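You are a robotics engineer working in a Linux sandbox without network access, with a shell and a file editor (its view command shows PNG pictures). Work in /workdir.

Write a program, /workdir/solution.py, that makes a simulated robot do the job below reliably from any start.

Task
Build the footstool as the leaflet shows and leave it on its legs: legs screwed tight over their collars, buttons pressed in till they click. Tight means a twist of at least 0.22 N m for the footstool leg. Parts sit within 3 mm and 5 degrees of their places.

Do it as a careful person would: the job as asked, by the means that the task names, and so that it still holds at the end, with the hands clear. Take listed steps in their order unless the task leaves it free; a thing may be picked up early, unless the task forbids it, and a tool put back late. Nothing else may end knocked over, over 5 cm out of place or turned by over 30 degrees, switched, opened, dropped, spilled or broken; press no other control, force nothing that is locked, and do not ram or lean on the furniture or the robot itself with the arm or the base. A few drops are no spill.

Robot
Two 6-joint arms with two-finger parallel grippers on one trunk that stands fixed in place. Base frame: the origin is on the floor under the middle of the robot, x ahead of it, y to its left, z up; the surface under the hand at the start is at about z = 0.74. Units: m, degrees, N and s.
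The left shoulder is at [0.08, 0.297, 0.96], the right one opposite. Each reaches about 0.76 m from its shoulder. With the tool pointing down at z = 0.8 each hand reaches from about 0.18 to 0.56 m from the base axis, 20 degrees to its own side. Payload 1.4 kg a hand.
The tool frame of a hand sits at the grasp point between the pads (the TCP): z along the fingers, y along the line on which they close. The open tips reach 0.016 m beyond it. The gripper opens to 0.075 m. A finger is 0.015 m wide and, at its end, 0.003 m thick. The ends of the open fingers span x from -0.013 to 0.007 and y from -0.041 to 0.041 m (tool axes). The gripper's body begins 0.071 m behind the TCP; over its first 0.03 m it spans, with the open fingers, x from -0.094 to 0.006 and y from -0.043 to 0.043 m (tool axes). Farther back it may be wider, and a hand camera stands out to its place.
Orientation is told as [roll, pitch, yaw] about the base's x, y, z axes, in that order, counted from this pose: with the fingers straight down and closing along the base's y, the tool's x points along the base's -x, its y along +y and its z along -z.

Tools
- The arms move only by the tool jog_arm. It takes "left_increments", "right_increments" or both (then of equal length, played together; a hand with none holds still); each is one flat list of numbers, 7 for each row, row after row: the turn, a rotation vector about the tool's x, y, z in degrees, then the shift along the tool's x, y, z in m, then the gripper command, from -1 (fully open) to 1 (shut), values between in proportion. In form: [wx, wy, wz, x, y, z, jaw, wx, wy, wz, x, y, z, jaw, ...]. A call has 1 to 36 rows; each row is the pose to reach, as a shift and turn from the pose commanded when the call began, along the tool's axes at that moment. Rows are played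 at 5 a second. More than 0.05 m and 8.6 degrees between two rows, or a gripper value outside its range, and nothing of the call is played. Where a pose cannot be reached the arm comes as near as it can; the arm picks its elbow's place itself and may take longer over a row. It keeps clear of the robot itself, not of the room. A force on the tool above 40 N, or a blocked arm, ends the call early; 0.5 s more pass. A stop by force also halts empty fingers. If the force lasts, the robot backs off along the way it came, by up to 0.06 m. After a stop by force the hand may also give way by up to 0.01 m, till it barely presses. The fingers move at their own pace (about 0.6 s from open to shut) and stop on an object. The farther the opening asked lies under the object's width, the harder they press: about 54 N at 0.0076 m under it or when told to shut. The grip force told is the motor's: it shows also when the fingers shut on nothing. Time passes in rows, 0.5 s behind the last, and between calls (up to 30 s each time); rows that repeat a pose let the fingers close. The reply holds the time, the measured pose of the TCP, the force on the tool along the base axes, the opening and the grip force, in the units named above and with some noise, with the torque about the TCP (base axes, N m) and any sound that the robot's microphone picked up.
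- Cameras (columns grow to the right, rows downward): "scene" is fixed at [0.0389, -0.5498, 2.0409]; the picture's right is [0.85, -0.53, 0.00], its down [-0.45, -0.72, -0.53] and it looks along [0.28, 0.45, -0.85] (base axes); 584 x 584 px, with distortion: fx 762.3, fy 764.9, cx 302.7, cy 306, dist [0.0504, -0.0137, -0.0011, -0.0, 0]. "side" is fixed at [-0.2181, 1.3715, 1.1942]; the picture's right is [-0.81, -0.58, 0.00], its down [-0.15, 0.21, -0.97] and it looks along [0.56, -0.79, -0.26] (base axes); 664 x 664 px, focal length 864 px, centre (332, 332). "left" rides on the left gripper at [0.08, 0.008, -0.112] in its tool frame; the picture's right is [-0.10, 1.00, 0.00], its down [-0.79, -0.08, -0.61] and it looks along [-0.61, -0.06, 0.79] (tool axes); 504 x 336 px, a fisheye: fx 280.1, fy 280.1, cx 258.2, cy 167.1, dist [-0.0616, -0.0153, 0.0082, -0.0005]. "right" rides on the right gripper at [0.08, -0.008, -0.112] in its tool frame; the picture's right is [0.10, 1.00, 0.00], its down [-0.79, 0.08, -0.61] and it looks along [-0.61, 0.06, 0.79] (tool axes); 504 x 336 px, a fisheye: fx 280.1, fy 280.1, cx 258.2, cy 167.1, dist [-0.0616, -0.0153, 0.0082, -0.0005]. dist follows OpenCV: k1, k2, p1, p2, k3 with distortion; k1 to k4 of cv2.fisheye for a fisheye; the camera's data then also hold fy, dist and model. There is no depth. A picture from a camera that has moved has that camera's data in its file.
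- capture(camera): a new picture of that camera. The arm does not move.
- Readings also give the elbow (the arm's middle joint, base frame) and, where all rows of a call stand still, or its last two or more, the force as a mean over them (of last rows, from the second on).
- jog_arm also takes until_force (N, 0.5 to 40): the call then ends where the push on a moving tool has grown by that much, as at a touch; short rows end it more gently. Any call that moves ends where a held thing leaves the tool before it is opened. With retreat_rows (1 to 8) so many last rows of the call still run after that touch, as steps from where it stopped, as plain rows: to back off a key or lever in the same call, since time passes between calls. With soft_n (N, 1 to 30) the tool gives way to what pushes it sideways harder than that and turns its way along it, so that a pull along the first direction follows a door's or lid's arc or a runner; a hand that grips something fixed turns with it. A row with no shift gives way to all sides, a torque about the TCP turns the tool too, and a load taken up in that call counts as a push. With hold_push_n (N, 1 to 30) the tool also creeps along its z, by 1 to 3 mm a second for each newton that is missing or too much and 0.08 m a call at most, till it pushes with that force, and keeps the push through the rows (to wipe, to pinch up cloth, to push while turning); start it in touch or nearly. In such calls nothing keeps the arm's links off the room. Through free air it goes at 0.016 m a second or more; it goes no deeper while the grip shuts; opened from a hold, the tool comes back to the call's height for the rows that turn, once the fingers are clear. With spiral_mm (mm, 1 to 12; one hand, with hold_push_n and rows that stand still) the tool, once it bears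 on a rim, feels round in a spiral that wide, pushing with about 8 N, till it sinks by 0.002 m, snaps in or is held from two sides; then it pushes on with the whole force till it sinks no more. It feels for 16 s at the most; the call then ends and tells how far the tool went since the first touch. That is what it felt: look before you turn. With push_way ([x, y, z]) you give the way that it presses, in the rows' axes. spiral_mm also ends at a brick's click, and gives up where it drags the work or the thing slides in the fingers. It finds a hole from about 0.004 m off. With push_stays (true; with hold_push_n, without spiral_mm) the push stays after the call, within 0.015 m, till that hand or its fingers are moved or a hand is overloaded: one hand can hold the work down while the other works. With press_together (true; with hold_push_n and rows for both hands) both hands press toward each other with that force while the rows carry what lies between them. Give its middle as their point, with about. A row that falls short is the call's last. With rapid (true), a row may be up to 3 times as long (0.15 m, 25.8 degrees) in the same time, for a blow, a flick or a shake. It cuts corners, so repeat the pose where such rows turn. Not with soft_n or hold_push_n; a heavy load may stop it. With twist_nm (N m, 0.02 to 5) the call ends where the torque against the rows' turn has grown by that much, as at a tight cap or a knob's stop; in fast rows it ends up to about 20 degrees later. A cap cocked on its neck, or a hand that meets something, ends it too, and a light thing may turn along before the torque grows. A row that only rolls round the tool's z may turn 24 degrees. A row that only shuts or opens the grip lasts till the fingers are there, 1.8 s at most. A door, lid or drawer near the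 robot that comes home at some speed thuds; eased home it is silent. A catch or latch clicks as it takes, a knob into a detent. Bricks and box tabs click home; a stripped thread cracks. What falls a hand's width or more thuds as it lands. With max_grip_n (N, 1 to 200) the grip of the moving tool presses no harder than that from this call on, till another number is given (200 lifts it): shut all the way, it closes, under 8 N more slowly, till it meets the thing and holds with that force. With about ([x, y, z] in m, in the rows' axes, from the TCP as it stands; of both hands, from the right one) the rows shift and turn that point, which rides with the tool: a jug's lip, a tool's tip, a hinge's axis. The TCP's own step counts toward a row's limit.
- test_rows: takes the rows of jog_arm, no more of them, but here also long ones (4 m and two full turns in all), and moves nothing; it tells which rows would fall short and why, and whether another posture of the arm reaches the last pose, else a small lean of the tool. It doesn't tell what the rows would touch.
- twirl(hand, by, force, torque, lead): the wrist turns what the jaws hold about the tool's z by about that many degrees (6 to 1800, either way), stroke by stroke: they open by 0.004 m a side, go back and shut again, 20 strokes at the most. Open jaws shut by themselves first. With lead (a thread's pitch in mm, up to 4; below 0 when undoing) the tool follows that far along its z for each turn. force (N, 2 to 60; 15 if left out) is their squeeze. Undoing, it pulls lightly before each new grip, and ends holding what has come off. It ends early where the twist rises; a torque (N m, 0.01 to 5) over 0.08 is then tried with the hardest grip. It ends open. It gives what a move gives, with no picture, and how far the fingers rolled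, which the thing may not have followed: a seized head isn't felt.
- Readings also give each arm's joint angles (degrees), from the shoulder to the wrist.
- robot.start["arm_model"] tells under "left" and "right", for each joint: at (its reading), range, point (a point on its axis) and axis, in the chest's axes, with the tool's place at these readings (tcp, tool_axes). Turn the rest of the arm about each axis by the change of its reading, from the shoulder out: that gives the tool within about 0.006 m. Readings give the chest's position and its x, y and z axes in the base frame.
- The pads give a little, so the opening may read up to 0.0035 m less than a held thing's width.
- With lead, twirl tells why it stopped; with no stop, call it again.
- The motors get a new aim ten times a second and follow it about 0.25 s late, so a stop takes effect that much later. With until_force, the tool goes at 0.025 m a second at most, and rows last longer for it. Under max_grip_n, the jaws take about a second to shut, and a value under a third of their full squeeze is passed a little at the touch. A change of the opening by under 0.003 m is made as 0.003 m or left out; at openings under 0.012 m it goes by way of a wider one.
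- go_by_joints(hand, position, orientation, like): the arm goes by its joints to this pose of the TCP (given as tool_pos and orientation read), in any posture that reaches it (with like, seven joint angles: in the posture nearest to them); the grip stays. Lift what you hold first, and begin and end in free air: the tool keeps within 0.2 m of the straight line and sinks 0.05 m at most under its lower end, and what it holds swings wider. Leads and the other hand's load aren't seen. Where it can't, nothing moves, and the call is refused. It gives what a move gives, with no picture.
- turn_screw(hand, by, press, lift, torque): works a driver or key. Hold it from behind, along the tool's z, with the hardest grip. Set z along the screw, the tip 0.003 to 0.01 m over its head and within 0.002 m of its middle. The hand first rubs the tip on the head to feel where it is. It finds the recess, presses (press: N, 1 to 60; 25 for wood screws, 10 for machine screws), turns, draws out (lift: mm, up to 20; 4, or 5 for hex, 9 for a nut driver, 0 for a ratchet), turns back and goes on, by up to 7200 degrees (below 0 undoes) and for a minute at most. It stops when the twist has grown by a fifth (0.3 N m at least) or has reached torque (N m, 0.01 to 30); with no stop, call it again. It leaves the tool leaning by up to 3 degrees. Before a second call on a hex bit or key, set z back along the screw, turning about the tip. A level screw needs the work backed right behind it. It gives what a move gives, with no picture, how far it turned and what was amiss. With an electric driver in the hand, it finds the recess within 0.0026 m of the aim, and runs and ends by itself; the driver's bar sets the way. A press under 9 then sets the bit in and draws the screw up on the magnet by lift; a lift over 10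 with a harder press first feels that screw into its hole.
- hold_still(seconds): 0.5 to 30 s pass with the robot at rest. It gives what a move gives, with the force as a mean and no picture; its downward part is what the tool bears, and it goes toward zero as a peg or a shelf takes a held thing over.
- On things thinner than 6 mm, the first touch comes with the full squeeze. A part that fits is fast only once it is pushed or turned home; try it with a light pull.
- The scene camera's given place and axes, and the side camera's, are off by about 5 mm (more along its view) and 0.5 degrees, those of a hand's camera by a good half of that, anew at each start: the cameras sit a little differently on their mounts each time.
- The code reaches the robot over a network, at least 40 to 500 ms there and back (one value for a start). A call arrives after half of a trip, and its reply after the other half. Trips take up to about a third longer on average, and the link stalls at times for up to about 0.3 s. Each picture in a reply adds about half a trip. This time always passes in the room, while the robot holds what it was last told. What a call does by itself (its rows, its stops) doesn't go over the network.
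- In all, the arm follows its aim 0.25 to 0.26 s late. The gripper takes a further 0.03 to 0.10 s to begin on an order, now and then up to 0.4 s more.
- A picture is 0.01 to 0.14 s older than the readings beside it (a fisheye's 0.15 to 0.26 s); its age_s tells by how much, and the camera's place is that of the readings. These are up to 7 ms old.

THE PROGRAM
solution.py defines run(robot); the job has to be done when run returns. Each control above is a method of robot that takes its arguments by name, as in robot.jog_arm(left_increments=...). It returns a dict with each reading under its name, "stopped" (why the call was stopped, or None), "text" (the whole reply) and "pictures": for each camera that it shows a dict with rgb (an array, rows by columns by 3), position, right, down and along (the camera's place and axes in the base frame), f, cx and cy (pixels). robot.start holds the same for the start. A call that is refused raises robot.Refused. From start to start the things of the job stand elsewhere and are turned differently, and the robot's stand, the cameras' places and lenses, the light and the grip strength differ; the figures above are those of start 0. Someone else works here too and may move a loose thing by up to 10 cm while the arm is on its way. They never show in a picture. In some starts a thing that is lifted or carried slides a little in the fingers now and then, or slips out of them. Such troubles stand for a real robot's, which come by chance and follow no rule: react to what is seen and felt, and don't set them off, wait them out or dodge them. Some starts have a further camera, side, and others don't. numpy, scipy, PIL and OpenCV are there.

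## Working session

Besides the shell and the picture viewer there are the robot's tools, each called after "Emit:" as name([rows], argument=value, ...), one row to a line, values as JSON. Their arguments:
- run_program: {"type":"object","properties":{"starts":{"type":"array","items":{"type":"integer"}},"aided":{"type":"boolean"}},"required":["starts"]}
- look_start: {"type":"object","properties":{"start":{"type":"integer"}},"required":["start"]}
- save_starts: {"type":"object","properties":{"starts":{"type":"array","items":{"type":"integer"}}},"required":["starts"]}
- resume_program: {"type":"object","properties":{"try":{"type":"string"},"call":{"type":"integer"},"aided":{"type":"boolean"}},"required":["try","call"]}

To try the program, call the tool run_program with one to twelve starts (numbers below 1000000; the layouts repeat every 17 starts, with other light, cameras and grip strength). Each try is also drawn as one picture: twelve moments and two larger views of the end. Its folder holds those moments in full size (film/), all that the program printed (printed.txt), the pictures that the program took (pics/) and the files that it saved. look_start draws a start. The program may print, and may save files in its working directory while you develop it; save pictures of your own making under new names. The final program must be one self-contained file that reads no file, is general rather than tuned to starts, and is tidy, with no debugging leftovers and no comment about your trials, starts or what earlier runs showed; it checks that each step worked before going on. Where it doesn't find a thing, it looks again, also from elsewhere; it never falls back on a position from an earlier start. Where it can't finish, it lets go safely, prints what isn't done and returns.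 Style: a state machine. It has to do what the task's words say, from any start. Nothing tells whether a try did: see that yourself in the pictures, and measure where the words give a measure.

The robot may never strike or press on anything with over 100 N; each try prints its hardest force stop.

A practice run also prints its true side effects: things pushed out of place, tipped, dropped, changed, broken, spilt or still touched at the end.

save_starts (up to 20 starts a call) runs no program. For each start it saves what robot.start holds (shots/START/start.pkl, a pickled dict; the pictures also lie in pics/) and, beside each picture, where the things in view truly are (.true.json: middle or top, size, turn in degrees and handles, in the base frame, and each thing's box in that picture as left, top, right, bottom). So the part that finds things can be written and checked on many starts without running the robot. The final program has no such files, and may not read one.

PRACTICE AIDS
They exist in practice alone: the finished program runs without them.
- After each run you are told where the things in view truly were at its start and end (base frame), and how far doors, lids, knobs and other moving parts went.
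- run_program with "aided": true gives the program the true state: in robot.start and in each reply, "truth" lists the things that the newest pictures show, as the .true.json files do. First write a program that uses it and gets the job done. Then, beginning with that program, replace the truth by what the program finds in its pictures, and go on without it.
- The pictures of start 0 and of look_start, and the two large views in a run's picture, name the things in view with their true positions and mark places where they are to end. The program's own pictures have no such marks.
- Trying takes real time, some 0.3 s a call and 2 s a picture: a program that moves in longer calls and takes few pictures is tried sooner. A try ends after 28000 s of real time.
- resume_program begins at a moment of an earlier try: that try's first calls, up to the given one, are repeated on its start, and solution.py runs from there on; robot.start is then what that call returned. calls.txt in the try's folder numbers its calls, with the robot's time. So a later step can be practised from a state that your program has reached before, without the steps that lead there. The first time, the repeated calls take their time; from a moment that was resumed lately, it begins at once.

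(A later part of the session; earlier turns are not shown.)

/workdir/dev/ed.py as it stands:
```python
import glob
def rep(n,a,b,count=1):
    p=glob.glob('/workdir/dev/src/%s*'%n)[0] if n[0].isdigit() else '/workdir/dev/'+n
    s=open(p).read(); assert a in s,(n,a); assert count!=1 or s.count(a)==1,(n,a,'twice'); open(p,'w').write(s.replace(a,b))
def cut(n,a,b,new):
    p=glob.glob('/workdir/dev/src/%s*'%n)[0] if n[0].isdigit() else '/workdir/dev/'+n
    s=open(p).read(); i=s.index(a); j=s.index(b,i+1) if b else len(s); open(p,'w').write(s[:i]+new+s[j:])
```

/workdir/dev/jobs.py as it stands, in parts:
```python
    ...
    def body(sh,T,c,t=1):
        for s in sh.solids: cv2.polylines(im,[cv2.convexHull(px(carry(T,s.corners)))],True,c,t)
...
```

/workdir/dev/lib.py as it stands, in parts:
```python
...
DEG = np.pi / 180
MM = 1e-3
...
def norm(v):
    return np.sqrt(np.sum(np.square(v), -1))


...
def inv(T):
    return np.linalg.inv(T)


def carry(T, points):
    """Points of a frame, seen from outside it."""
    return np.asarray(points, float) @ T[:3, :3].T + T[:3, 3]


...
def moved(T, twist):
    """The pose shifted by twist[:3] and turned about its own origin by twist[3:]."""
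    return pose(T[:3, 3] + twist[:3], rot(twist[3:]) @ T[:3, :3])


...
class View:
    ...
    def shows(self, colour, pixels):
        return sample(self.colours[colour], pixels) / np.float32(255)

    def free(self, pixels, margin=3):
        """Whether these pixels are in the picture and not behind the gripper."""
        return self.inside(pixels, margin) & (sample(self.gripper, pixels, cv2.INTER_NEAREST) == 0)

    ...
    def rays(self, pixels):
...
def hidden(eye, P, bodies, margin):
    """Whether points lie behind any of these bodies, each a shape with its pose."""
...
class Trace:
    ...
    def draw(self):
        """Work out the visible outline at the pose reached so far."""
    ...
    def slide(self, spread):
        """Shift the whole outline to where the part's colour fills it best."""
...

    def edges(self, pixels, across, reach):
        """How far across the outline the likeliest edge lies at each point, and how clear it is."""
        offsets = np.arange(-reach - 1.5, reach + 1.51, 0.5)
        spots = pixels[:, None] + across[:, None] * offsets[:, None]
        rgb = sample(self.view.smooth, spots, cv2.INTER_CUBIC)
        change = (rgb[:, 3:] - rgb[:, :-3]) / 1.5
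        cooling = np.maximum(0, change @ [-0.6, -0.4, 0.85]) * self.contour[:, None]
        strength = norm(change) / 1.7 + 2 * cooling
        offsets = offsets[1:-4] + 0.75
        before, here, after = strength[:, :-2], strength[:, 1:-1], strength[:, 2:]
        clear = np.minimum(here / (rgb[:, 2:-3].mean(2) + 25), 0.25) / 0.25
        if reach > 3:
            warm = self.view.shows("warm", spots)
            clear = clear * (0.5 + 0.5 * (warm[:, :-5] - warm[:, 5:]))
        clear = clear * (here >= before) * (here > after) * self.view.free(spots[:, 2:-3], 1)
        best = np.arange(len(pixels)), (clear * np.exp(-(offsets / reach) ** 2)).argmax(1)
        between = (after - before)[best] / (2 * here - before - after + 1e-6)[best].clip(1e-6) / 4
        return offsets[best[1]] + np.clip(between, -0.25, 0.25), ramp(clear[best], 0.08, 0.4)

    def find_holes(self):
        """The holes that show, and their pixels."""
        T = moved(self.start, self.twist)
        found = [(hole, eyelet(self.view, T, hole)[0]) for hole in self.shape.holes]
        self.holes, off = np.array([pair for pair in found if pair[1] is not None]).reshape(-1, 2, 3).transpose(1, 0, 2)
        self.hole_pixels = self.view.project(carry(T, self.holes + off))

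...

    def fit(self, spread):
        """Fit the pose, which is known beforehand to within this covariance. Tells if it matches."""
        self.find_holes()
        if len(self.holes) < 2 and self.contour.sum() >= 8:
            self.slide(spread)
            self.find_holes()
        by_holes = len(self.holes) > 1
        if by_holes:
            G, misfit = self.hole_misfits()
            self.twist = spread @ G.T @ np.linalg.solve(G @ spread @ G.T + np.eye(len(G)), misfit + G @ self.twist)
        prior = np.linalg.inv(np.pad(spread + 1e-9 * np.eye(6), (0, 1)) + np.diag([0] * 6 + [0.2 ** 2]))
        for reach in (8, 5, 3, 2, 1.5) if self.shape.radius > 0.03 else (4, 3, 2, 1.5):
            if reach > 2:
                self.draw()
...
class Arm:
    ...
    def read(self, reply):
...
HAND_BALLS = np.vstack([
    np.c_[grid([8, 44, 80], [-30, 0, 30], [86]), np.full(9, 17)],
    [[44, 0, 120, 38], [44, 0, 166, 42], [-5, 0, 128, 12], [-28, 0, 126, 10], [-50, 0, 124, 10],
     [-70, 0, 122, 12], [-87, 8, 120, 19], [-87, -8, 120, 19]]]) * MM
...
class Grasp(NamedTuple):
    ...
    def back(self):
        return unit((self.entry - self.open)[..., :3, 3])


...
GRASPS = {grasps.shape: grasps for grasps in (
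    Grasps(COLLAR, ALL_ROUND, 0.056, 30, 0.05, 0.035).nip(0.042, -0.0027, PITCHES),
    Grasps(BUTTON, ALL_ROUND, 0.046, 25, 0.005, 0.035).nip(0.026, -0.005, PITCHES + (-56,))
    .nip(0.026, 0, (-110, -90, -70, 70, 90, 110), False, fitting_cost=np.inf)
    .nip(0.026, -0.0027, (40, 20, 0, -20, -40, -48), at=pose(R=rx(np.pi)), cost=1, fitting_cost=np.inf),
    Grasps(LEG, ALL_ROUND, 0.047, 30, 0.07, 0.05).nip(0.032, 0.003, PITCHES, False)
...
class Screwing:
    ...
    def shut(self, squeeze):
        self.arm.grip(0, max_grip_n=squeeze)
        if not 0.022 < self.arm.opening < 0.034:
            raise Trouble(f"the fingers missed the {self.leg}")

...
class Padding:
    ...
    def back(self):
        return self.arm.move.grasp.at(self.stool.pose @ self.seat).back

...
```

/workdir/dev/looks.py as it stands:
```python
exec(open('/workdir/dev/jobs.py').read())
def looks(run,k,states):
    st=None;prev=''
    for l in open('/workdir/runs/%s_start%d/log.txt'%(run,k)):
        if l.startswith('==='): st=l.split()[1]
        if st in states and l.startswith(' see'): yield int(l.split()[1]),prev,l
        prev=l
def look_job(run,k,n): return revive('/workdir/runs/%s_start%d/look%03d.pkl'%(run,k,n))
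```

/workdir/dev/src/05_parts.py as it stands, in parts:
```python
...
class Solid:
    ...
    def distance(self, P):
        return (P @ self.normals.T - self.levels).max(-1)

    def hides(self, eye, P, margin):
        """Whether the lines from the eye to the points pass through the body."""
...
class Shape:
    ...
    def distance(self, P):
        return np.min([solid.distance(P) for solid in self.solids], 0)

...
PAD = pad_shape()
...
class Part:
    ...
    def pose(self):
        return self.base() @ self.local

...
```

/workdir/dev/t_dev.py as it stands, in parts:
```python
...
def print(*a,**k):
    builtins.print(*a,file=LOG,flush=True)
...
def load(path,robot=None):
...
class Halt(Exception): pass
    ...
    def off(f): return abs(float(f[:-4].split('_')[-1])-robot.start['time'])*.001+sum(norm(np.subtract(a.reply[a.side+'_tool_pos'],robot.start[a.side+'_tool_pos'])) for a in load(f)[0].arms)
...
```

View /workdir/view/a.png

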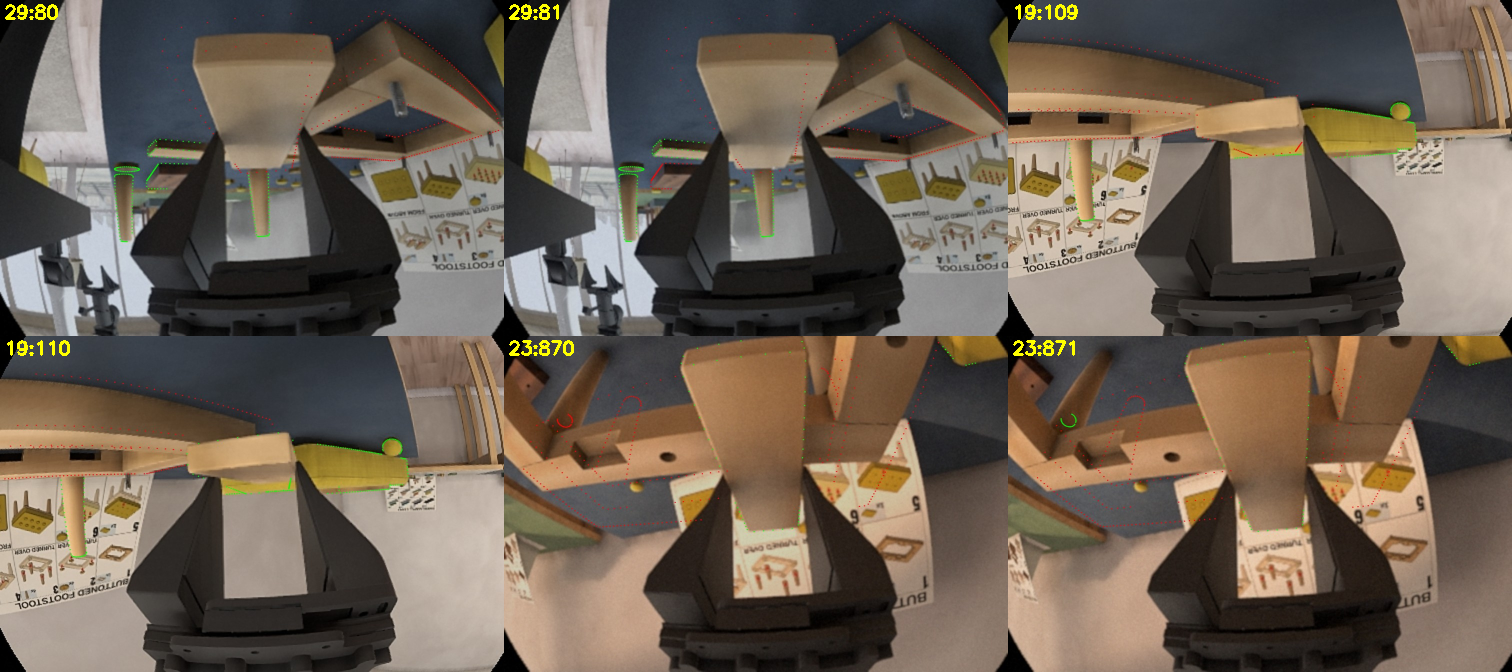

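```bash
cd /workdir/dev; cat > /tmp/a.py <<'E'
exec(open('/workdir/dev/looks.py').read())
import glob,re
def clear(T): return (PAD.distance(carry(T,HAND_BALLS[:,:3]))-HAND_BALLS[:,3]).min()
for run in ('026','030'):
  for d in sorted(glob.glob('/workdir/runs/%s_*'%run)):
    k=int(d.split('start')[1])
    for n,prev,l in looks(run,k,['pad']):
        if prev.startswith('lifted'):
            j=load(d+'/look%03d.pkl'%n); a=j.view.arm
            if a.held.shape is not PAD: continue
            g=a.move.grasp; eye=(g.shut@a.errors.drawn_mount)[:3,3]
            print(run,k,n,'slant %.0f'%(np.arcsin(g.shut[:3,0]@g.back)/DEG),'at',np.round(g.shut[:2,3]*1000),'clear %.0f/%.0f'%(clear(g.shut)*1000,clear(g.open)*1000),'eye off side %.0f'%((eye@g.back-np.abs(g.back)@[.1495,.11,0])*1000),re.findall(r'\S*pad\S*',l))
G=GRASPS[PAD]; c=np.array([clear(T) for T in G.all.shut[:,0]]); s=np.round(np.arcsin(np.sum(G.all.shut[:,0,:3,0]*G.all.back[:,0],1))/DEG)
for x in np.unique(s): print(x,np.unique(np.round(c[s==x]*1000)))
E
python /tmp/a.py; sed -n '/^class Solid/,/^def cone/p' src/05_parts.py | head -70; grep -n "^PAD = \|^SLAT = " -A4 src/05_parts.py
```

```text
026 11 749 slant 20 at [ -5. 104.] clear 58/38 eye off side 71 ['pad:0.96/12']
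026 11 805 slant 20 at [ -5. 104.] clear 58/38 eye off side 71 ['pad:0.99/3']
026 13 904 slant -10 at [103. 105.] clear 55/36 eye off side 118 ['pad:1.00/5']
026 15 842 slant 10 at [ 57. 105.] clear 64/45 eye off side 89 ['pad:0.98/4']
026 15 959 slant 10 at [ 57. 105.] clear 64/45 eye off side 89 ['pad:1.00/10']
026 15 1002 slant 10 at [ 57. 105.] clear 64/45 eye off side 89 ['pad:0.98/7']
026 15 1121 slant 10 at [ 57. 105.] clear 64/45 eye off side 89 ['pad:1.00/2']
026 16 720 slant 20 at [ 55. 104.] clear 58/38 eye off side 71 ['pad:0.98/2']
026 3 766 slant 10 at [ 57. 105.] clear 64/45 eye off side 91 ['pad:1.00/2']
026 8 1039 slant 40 at [-110. -101.] clear 45/27 eye off side 26 ['pad:0.80/13']
026 9 680 slant 30 at [  52. -103.] clear 34/17 eye off side 49 ['pad:0.69/2']
030 18 831 slant 30 at [ 52. 103.] clear 34/17 eye off side 49 ['!pad:0.53/-1']
030 19 894 slant 20 at [ 95. 104.] clear 58/38 eye off side 71 ['pad:0.62/2']
030 19 939 slant 20 at [ 95. 104.] clear 58/38 eye off side 71 ['pad:0.65/1']
030 21 1001 slant 20 at [ 95. 104.] clear 58/38 eye off side 71 ['pad:0.74/2']
030 22 946 slant -10 at [-144.   63.] clear 55/36 eye off side 118 ['pad:1.00/1']
030 22 967 slant 20 at [  95. -104.] clear 58/38 eye off side 71 ['pad:1.00/1']
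030 23 949 slant 50 at [139. -48.] clear -19/-29 eye off side -1 ['!pad:0.18/-1']
030 23 984 slant 40 at [141. -50.] clear 8/-7 eye off side 25 ['!pad:0.59/-1']
030 23 1028 slant 40 at [141. -50.] clear 8/-7 eye off side 25 ['!pad:0.38/-1']
030 23 1072 slant 30 at [142. -52.] clear 34/17 eye off side 49 ['pad:0.59/1']
030 23 1125 slant 40 at [141. -50.] clear 8/-7 eye off side 25 ['!pad:0.02/-1']
030 23 1164 slant 40 at [141. -50.] clear 8/-7 eye off side 25 ['pad:0.56/5']
030 23 1225 slant 40 at [141. -50.] clear 8/-7 eye off side 25 ['pad:0.65/15']
030 23 1258 slant 40 at [141. -50.] clear 8/-10 eye off side 25 ['pad:1.00/5']
030 23 1292 slant 40 at [141. -50.] clear 8/-10 eye off side 25 ['pad:0.90/4']
030 24 1001 slant 20 at [ -5. 104.] clear 58/38 eye off side 71 ['pad:1.00/3']
030 26 856 slant 50 at [48. 99.] clear -19/-32 eye off side -1 ['!pad:0.00/-1']
030 26 892 slant 50 at [48. 99.] clear -19/-32 eye off side -1 ['!pad:0.00/-1']
030 26 935 slant 50 at [48. 99.] clear -19/-32 eye off side -1 ['pad:0.77/9']
030 27 760 slant 20 at [144.   5.] clear 58/35 eye off side 71 ['pad:1.00/2']
030 31 873 slant -0 at [-144.   60.] clear 64/45 eye off side 106 ['pad:0.97/1']
030 31 904 slant -0 at [-144.   60.] clear 64/45 eye off side 106 ['pad:0.97/13']
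-50.0 [-34.  -6.   2.  33.  34.]
-40.0 [-11.  -0.  12.  35.]
-30.0 [10. 24. 42. 43.]
-20.0 [30. 31. 44.]
-10.0 [48. 55.]
-0.0 [64.]
10.0 [64.]
20.0 [58. 60.]
30.0 [34. 42. 54.]
40.0 [ 8. 31. 45.]
50.0 [-19.  -9.  29.  34.  35.]
class Solid:
    """A convex body, given by its faces and a ball that holds it."""

    def __init__(self, corners, normals):
        self.corners = np.asarray(corners, float)
        self.normals = unit(np.asarray(normals, float))
        self.levels = (self.corners @ self.normals.T).max(0)
        self.middle = self.corners.mean(0)
        self.radius = norm(self.corners - self.middle).max()

    def distance(self, P):
        return (P @ self.normals.T - self.levels).max(-1)

    def hides(self, eye, P, margin):
        """Whether the lines from the eye to the points pass through the body."""
        start = self.normals @ eye - self.levels - margin
        slope = (P - eye) @ self.normals.T
        at = -start / np.where(np.abs(slope) < 1e-9, 1e-9, slope)
        enter = np.where(slope <= -1e-9, at, 0).max(-1)
        leave = np.where(slope > -1e-9, at, 1).min(-1)
        return np.maximum(enter, 0) < np.minimum(leave, 1 - (2 * MM + 3 * max(margin, 0)) / norm(P - eye))


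def ring(count):
    angle = (np.arange(count) + 0.5) * 2 * np.pi / count
    return np.stack([np.cos(angle), np.sin(angle), np.zeros(count)], 1)


def grid(xs, ys, zs):
    return np.stack(np.meshgrid(xs, ys, zs, indexing="ij"), -1).reshape(-1, 3).astype(float)


def block(xs, ys, zs):
    ways = grid([-1, 0, 1], [-1, 0, 1], [-1, 0, 1])
    return Solid(grid(xs, ys, zs), ways[norm(ways) > 0])


def cone(low, high, r_low, r_high, at=(0, 0, 0)):
194:SLAT = slab("slat", "wood", 0.02, 0.08, 0.0055, 1.2 * MM)
195:PAD = pad_shape()
196-RACK = slab("button rack", "walnut", 0.0512, 0.0997, 0.009, 1.2 * MM)
197-COLLAR = Shape("collar", "brass", [cone(-0.004, 0.004, 0.021, 0.021)],
198-               [rim(0.0211, 0.004, Z), rim(0.0211, -0.004, -Z)],
199-               blurred=[rim(0.0211, 0.004, Z), rim(0.0211, 0.004, -Z)])
```

```bash
cd /workdir/dev; cp -r src /workdir/dev/src_030; python - <<'E'
from ed import *
rep('25','''    def edges(self, pixels, across, reach):''','''    def cover(self, spread):
        """Move the shape so that it covers the pixels of its colour and no others. This works from far off."""
        view, dice, eye = self.view, np.random.default_rng(0), self.view.pose[:3, 3]
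        pixels = dice.random((5000, 2)) * view.rgb.shape[1::-1]
        far = eye + view.rays(pixels)
        alike = [body for body in self.others if body[0].colour == self.shape.colour]
        telling = view.free(pixels) & ~hidden(eye, far, alike, 3 * MM)
        far, gains = far[telling], 2 * view.shows(self.shape.colour, pixels[telling]) - 1
        scale, best = np.linalg.cholesky(spread + 1e-9 * np.eye(6)), dice.normal(0, 1, (15, 6))
        for _ in range(7):
            steps = np.vstack([best, dice.multivariate_normal(best.mean(0), np.cov(best.T) + 0.002 * np.eye(6), 70)])
            merits = [gains @ self.shape.box.hides(carry(back, eye), carry(back, far), 0.0)
                      for back in inv(np.array([moved(self.start, scale @ step) for step in steps]))]
            best = steps[np.argsort(3 * norm(steps) ** 2 - merits)[:15]]
        self.twist = scale @ best[0]
        self.draw()

    def edges(self, pixels, across, reach):''')
rep('25','''    def fit(self, spread):''','''    def fit(self, spread, from_afar=False):''')
rep('25','''        self.find_holes()
        if len(self.holes) < 2 and self.contour.sum() >= 8:
            self.slide(spread)
''','''        self.find_holes()
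        if from_afar or len(self.holes) < 2 and self.contour.sum() >= 8:
            (self.cover if from_afar else self.slide)(spread)
''')
E
sed -n '/^class Shape/,/^def /p' src/05_parts.py | head -60; sed -n '/^def pad_shape/,/^FRAME/p' src/05_parts.py | head -24; sed -n '/^class Part/,$p' src/05_parts.py
```

```text
class Shape:
    """What a kind of part looks like and what room it takes."""

    def __init__(self, name, colour, solids, edges, holes=(), taper=None, blurred=None):
        self.name, self.colour, self.solids, self.edges = name, colour, solids, np.vstack(edges)
        self.holes = np.array(holes, float).reshape(-1, 3)
        self.taper, self.blurred = taper, blurred
        self.corners = np.vstack([solid.corners for solid in solids])
        self.radius = norm(self.corners).max()
        self.foot = self.corners[:, 2].min() * Z
        self.skin = self.skin_points()

    def skin_points(self):
        """A few points along the edges and sides, to stand for the part while it is carried."""
        P, a, b, rounding = np.split(self.edges, [3, 6, 9], 1)
        P = P + (a + b) * rounding
        if self.taper:
            low, high, r_low, r_high = self.taper
            return np.vstack(np.linspace(ring(8) * r_low + low * Z, ring(8) * r_high + high * Z, 6))
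        return P[::3]

    def distance(self, P):
        return np.min([solid.distance(P) for solid in self.solids], 0)

    def outline(self, eye):
        """The edge points that face an eye, the way across each edge, and which lie on the contour."""
        # Where a disc's side is only a few pixels wide, the disc looks thinner than it is.
        thin = self.blurred and norm(eye[:2]) / norm(eye) ** 2 < 3.0
        P, a, b, rounding = np.split(np.vstack(self.blurred) if thin else self.edges, [3, 6, 9], 1)
        sight = unit(eye - P)
        front_a, front_b = np.sum(a * sight, 1), np.sum(b * sight, 1)
        contour = (front_a > 0) != (front_b > 0)
        crease = (np.minimum(front_a, front_b) > 0.2) & (rounding[:, 0] < 1.5 * MM)
        out = unit(cross(cross(a, b), sight))
        out *= np.sign(np.sum(out * (a + b), 1))[:, None]
        shown = contour | crease
        P = P + np.where(contour[:, None], out, unit(a + b)) * rounding
        P, out, contour = P[shown], out[shown], contour[shown]
        if self.taper:
            low, high, r_low, r_high = self.taper
            slope = (r_high - r_low) / (high - low)
            k = (r_low + slope * (eye[2] - low)) / (norm(eye[:2]) + 1e-9)
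            if abs(k) < 0.9:
                z = np.linspace(low, high, 41)[1::2, None]
                for angle in np.arctan2(eye[1], eye[0]) + np.arccos(k) * np.array([1, -1]):
                    way = rz(angle)[:, 0]
                    P = np.vstack([P, way * (r_low + slope * (z - low)) + z * Z])
                    out = np.vstack([out, np.tile(unit(way - slope * Z), (len(z), 1))])
                    contour = np.r_[contour, np.ones(len(z), bool)]
        return P, out, contour


class Assembly(Shape):
    """A shape with others fixed to it, each at its pose."""

    def __init__(self, name, main, pieces):
        self.pieces = [(main, np.eye(4))] + pieces
        solids = [Solid(carry(T, solid.corners), solid.normals @ T[:3, :3].T)
                  for shape, T in self.pieces for solid in shape.solids if solid.radius > 0.02]
        super().__init__(name, main.colour, solids, [main.edges], main.holes)
def pad_shape():
    """The cover bulges over the level of the holes; its top edges and its corners are well rounded."""
    x, y = both(0.1497), both(0.1101)
    top, bottom, corners = (block_edges(x, y, [-0.0221, 0.0266], rounding * MM, 0.005) for rounding in (11.3, 1.6, 12.9))
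    bottom = bottom[np.min(np.abs(bottom[:, :2]) - [x[1], y[1]], 1) < -0.012]
    edges = [rows[rows[:, 5] + rows[:, 8] == facing] for rows, facing in ((top, 1), (bottom, -1), (corners, 0))]
    solids = [block(x, y, both(PAD_HALF))] + [cone(-PAD_HALF - DOWEL_LENGTH, 0, 0.004, 0.004, at) for at in DOWELS]
    return Shape("pad", "yellow", solids, edges + [edges[2] - np.pad(0.012 * Z, (0, 7))],
                 grid(np.linspace(-0.0952, 0.0952, 4), both(0.04), [PAD_HALF]))


def slab(name, colour, x, y, z, rounding):
    return Shape(name, colour, [block(both(x), both(y), both(z))], [block_edges(both(x), both(y), both(z), rounding)])


FRAME = frame_shape()
class Part:
    """A thing on the table. Its pose is its own, or counted from the part or hand that bears it."""

    def __init__(self, shape, T):
        self.shape, self.local, self.bearer = shape, T, None
        self.misses = self.mishaps = self.presses = 0
        self.fast, self.turned = False, 0.0

    def base(self):
        return np.eye(4) if self.bearer is None else self.bearer.pose

    @property
    def pose(self):
        return self.base() @ self.local

    @property
    def place(self):
        return self.pose[:3, 3]

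    def correct(self, step):
        if step.any():
            self.local = moved(self.local, step)

    def __repr__(self):
        return f"{self.shape.name} at {np.round(self.place, 3).tolist()}"


# ---------------------------------------------------------------- the gripper as its camera sees it

# In mm, for the left hand fully open; the right hand is its mirror image.
FINGER_LINES = (
    (-1, [[-7.5, -37.5, -13.1], [-1.3, -37.5, -16.5], [8.5, -37.5, -10.8], [19, -37.5, 2.7],
          [27.4, -37.5, 14.8], [46, -37.5, 43.8]]),
    (-1, [[-7, -39.7, -14.1], [-7, -44.5, 12.2], [-7, -62.2, 56.4], [-7, -62.1, 61.8], [42.9, -61.1, 63]]),
    (1, [[-8.2, 37.5, -11.2], [-0.4, 37.5, -14.7], [10, 37.5, -9], [25.8, 37.5, 9], [36.1, 37.5, 33.8]]),
    (1, [[-7, 40, -13.1], [-7, 45, 12.8], [-7, 60.2, 50.6], [-7, 60.4, 71.1], [47.5, 65.6, 67]]),
    (1, [[-7, 24.7, 64.2], [-7, 5.7, 64.3], [-7, 3, 65.3]]),
    (0, [[-0.2, -37, 71.1], [-0.8, -21.1, 71.1], [0.7, 1.4, 71.1]]))
GRIPPER_PATCHES = (
    (-1, FINGER_LINES[0][1] + [[60, -37.5, 66]] + FINGER_LINES[1][1][::-1]),
    (-1, [[-13.8, -37.5, 66.9], [-7.5, -37.5, -13.1]] + FINGER_LINES[1][1]),
    (1, FINGER_LINES[2][1] + [[60, 37.5, 66]] + FINGER_LINES[3][1][::-1]),
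    (1, [[-16.9, 37.5, 71.2], [-8.2, 37.5, -11.2]] + FINGER_LINES[3][1]),
    (1, [[-7, 2.5, 64], [-7, 60, 64], [20, 60, 80], [20, 2.5, 80]]),
    (0, [[-1, -40, 71], [-1, 50, 71], [20, 72, 100], [20, 72, 130], [20, -60, 130], [20, -60, 100]]))


def on_gripper(side, opening, finger, corners, step, closed=False):
    """Points along a line on the gripper, in the hand's frame."""
    corners = np.array(corners + corners[:1] * closed) * MM
    points = np.vstack([np.linspace(a, b, int(norm(b - a) / step) + 1, endpoint=False)
                        for a, b in zip(corners, corners[1:])] + [corners[-1]])
    return (points + Y * finger * (opening - OPEN) / 2) * [1, SIDE[side], 1]
```

```bash
cd /workdir/dev; wc -l src/*.py; cat src/25_trace.py
```

```text
   263 src/00_head.py
   267 src/05_parts.py
   155 src/10_view.py
   199 src/20_belief.py
   185 src/25_trace.py
   172 src/30_world.py
   197 src/35_search.py
   234 src/40_arm.py
   178 src/50_plan.py
   163 src/55_scout.py
   606 src/60_handle.py
   119 src/65_screw.py
   167 src/70_turn.py
    86 src/75_pad.py
   268 src/90_job.py
  3259 total


# ---------------------------------------------------------------- fitting a part's outline to a picture

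def hidden(eye, P, bodies, margin):
    """Whether points lie behind any of these bodies, each a shape with its pose."""
    behind = np.zeros(len(P), bool)
    sight = unit(P - eye)
    for shape, T in bodies:
        near = ~behind & (norm(cross(T[:3, 3] - eye, sight)) < shape.radius + margin)
        if near.any():
            back = inv(T)
            own_eye, points = carry(back, eye), carry(back, P[near])
            behind[near] = np.any([solid.hides(own_eye, points, margin) for solid in shape.solids], 0)
    return behind


PATCH = grid(*[np.arange(-24, 25) * MM] * 2, [0]).reshape(49, 49, 3)


def eyelet(view, T, hole):
    """Looks for the metal ring of a hole in the pad, by its lack of colour. Gives how far it lies from where
    it is expected, if it shows in full, and whether the hole is plainly covered."""
    sight, pixels = carry(inv(T), view.pose[:3, 3]) - hole, view.project(carry(T, hole + PATCH))
    free, out = view.free(pixels), norm(PATCH)
    if sight[2] / norm(sight) ** 2 < 1.3 or unit(sight)[2] < 0.25 or free.mean() < 0.3:
        return None, False
    red, _, blue = sample(view.smooth, pixels).transpose(2, 0, 1)
    colour = (red - blue) / (red + 10)
    bare = np.float32(np.where(free, ramp(colour / max(0.2, np.percentile(colour[free], 70)), 0.8, 0.4), 1))
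    core, around = (cv2.filter2D(bare, -1, np.float32(mask / mask.sum())[15:-15, 15:-15])
                    for mask in (out < 3 * MM, np.abs(out - 8 * MM) < MM))
    merit = np.where(out < 0.017, core - 10 * around, -1)
    if merit.max() < 0.5:
        return None, core[out < 6 * MM].max() < 0.25
    own = bare * (norm(PATCH - PATCH.reshape(-1, 3)[merit.argmax()]) < 7.5 * MM)
    return np.tensordot(own, PATCH, 2) / own.sum(), False


class Trace:
    """The outline that a shape should show at a pose, and how it must move to match the picture."""

    NOISE = 0.55

    def __init__(self, view, shape, T, others):
        self.view, self.shape, self.start, self.others = view, shape, T, others
        self.twist, self.swell = np.zeros(6), 0.0
        self.match = self.foreign = self.bare = 0.0
        self.draw()

    def draw(self):
        """Work out the visible outline at the pose reached so far."""
        view, T = self.view, moved(self.start, self.twist)
        eye = view.pose[:3, 3]
        P, out, contour = self.shape.outline(carry(inv(T), eye))
        own = ~hidden(carry(inv(T), eye), P, [(self.shape, np.eye(4))] * (self.shape in (FRAME, STOOL, FOOTSTOOL)), -0.2 * MM)
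        world = carry(T, P)
        shown = own & view.free(view.project(world)) & (norm(world - view.palm) > 0.045)
        shown[shown] = ~hidden(eye, world[shown], self.others, 1.5 * MM)
        if self.shape is BUTTON:  # It does not stand out against the pad.
            shown &= ~hidden(eye, world + unit(world - eye), [body for body in self.others if body[0].holes.size], 4 * MM)
        self.share = (shown & contour).sum() / max(1, (own & contour).sum())
        self.points, self.out, self.contour = P[shown], out[shown], contour[shown]

    def linear(self):
        """Pixels of the outline, the way across it there, and how far a twist moves it that way."""
        T = moved(self.start, self.twist)
        P, out = carry(T, self.points), self.out @ T[:3, :3].T
        pixels, G = self.view.slopes(P, T[:3, 3])
        along = np.einsum("nij,nj->ni", G[:, :, :3], cross(out, P - self.view.pose[:3, 3]))
        across = unit(along)[:, ::-1] * [1, -1]
        across *= np.sign(np.einsum("ni,nij,nj->n", across, G[:, :, :3], out))[:, None]
        return pixels, across, np.einsum("ni,nij->nj", across, G), G.mean(0)

    def slide(self, spread):
        """Shift the whole outline to where the part's colour fills it best."""
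        pixels, across, _, G = self.linear()
        S = G @ spread @ G.T + np.eye(2)
        reach = min(45.0, 3.5 * np.sqrt(np.linalg.eigvalsh(S)[1]))
        some = np.flatnonzero(self.contour)[::1 + self.contour.sum() // 50]
        shifts = grid(*[np.linspace(-reach, reach, 2 * int(reach / 1.5) + 1)] * 2, [0])[:, :2]
        colours = self.view.colours
        image = (np.float32(colours["warm"]) + colours[self.shape.colour]) / 510
        inner, outer = (sample(image, shifts[:, None] + pixels[some] + k * across[some]) for k in (-2, 2))
        merit = (inner - outer).mean(1) - 0.012 * np.einsum("ni,ij,nj->n", shifts, np.linalg.inv(S), shifts)
        self.twist = spread @ G.T @ np.linalg.solve(S, shifts[merit.argmax()])

    def cover(self, spread):
        """Move the shape so that it covers the pixels of its colour and no others. This works from far off."""
        view, dice, eye = self.view, np.random.default_rng(0), self.view.pose[:3, 3]
        pixels = dice.random((5000, 2)) * view.rgb.shape[1::-1]
        far = eye + view.rays(pixels)
        alike = [body for body in self.others if body[0].colour == self.shape.colour]
        telling = view.free(pixels) & ~hidden(eye, far, alike, 3 * MM)
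        far, gains = far[telling], 2 * view.shows(self.shape.colour, pixels[telling]) - 1
        scale, best = np.linalg.cholesky(spread + 1e-9 * np.eye(6)), dice.normal(0, 1, (15, 6))
        for _ in range(7):
            steps = np.vstack([best, dice.multivariate_normal(best.mean(0), np.cov(best.T) + 0.002 * np.eye(6), 70)])
            merits = [gains @ self.shape.box.hides(carry(back, eye), carry(back, far), 0.0)
                      for back in inv(np.array([moved(self.start, scale @ step) for step in steps]))]
            best = steps[np.argsort(3 * norm(steps) ** 2 - merits)[:15]]
        self.twist = scale @ best[0]
        self.draw()

    def edges(self, pixels, across, reach):
        """How far across the outline the likeliest edge lies at each point, and how clear it is."""
        offsets = np.arange(-reach - 1.5, reach + 1.51, 0.5)
        spots = pixels[:, None] + across[:, None] * offsets[:, None]
        rgb = sample(self.view.smooth, spots, cv2.INTER_CUBIC)
        change = (rgb[:, 3:] - rgb[:, :-3]) / 1.5
        cooling = np.maximum(0, change @ [-0.6, -0.4, 0.85]) * self.contour[:, None]
        strength = norm(change) / 1.7 + 2 * cooling
        offsets = offsets[1:-4] + 0.75
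        before, here, after = strength[:, :-2], strength[:, 1:-1], strength[:, 2:]
        clear = np.minimum(here / (rgb[:, 2:-3].mean(2) + 25), 0.25) / 0.25
        if reach > 3:
            warm = self.view.shows("warm", spots)
            clear = clear * (0.5 + 0.5 * (warm[:, :-5] - warm[:, 5:]))
        clear = clear * (here >= before) * (here > after) * self.view.free(spots[:, 2:-3], 1)
        best = np.arange(len(pixels)), (clear * np.exp(-(offsets / reach) ** 2)).argmax(1)
        between = (after - before)[best] / (2 * here - before - after + 1e-6)[best].clip(1e-6) / 4
        return offsets[best[1]] + np.clip(between, -0.25, 0.25), ramp(clear[best], 0.08, 0.4)

    def find_holes(self):
        """The holes that show, and their pixels."""
        T = moved(self.start, self.twist)
        found = [(hole, eyelet(self.view, T, hole)[0]) for hole in self.shape.holes]
        self.holes, off = np.array([pair for pair in found if pair[1] is not None]).reshape(-1, 2, 3).transpose(1, 0, 2)
        self.hole_pixels = self.view.project(carry(T, self.holes + off))

    def hole_misfits(self):
        """How a twist moves the holes in the picture, and how far off they are."""
        T = moved(self.start, self.twist)
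        pixels, G = self.view.slopes(carry(T, self.holes), T[:3, 3])
        return G.reshape(-1, 6), (self.hole_pixels - pixels).ravel()

    def fit(self, spread, from_afar=False):
        """Fit the pose, which is known beforehand to within this covariance. Tells if it matches."""
        self.find_holes()
        if from_afar or len(self.holes) < 2 and self.contour.sum() >= 8:
            (self.cover if from_afar else self.slide)(spread)
            self.find_holes()
        by_holes = len(self.holes) > 1
        if by_holes:
            G, misfit = self.hole_misfits()
            self.twist = spread @ G.T @ np.linalg.solve(G @ spread @ G.T + np.eye(len(G)), misfit + G @ self.twist)
        prior = np.linalg.inv(np.pad(spread + 1e-9 * np.eye(6), (0, 1)) + np.diag([0] * 6 + [0.2 ** 2]))
        for reach in (8, 5, 3, 2, 1.5) if self.shape.radius > 0.03 else (4, 3, 2, 1.5):
            if reach > 2:
                self.draw()
            if self.contour.sum() < (1 if by_holes else 8):
                return False
            pixels, across, J, _ = self.linear()
            misfit, clear = self.edges(pixels + across * (self.swell * self.contour)[:, None], across, reach)
            crowding = np.sum(norm(pixels[:, None] - pixels) < 3, 1) * (1 + len(self.holes)) ** 2
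            trust = clear * np.where(self.contour, 1, 0.4 * (reach < 3)) / crowding + 1e-9
            rows, more = self.hole_misfits()
            J, misfit = np.vstack([np.c_[J, self.contour], np.pad(rows, ((0, 0), (0, 1)))]), np.r_[misfit, more]
            noise = np.r_[self.NOISE / np.sqrt(trust), np.full(len(more), 0.25)] * max(1, reach / 2)
            step, weights = robust_step(J, misfit, noise, prior, np.r_[self.twist, self.swell], reach * 0.7)
            self.twist, self.swell = self.twist + step[:6], self.swell + step[6]
        self.left, more = np.split(misfit - J @ step, [len(pixels)])
        inside = self.view.shows("table", pixels - 2.5 * across)[self.contour] < 0.5
        self.match = np.mean(inside & ((np.abs(self.left) < 1) & (clear > 0.1))[self.contour])
        self.match = min(1, self.match + 0.25 * by_holes * np.sum(norm(more.reshape(-1, 2)) < 1))
        self.bare = 1 - inside.mean()
        self.foreign = np.mean(self.view.shows("warm", pixels - 2.5 * across)[self.contour] < 0.35)
        self.summarise(J, weights, misfit - J @ step)
        return self.match > 0.55 and (by_holes or self.foreign < 0.35)

    def summarise(self, J, weights, left):
        """Boil the fit down to six measurements of the twist, each with a noise of one."""
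        info = J.T @ (J * weights[:, None])
        pull = J.T @ (weights * (left + J @ np.r_[self.twist, self.swell]))
        share = info[:6, 6] / (info[6, 6] + 0.2 ** -2)
        info, pull = info[:6, :6] - np.outer(share, info[6, :6]), pull[:6] - share * pull[6]
        sight = self.start[:3, 3] - self.view.pose[:3, 3]
        blur = 0.12 * norm(sight) / self.view.focal[0] + 0.08 * MM
        floor = np.diag(np.repeat([blur, blur / self.shape.radius], 3))
        floor[:3, :3] += 1.5 * blur / self.shape.radius * np.outer(sight, unit(sight))
        strengths, ways = np.linalg.eigh(floor @ info @ floor)
        strengths = np.maximum(strengths, 1e-9)
        gain = np.sqrt(strengths / (1 + strengths))
        self.rows = gain[:, None] * ways.T @ inv(floor)
        self.misfit = gain * (ways.T @ floor @ pull) / strengths
```

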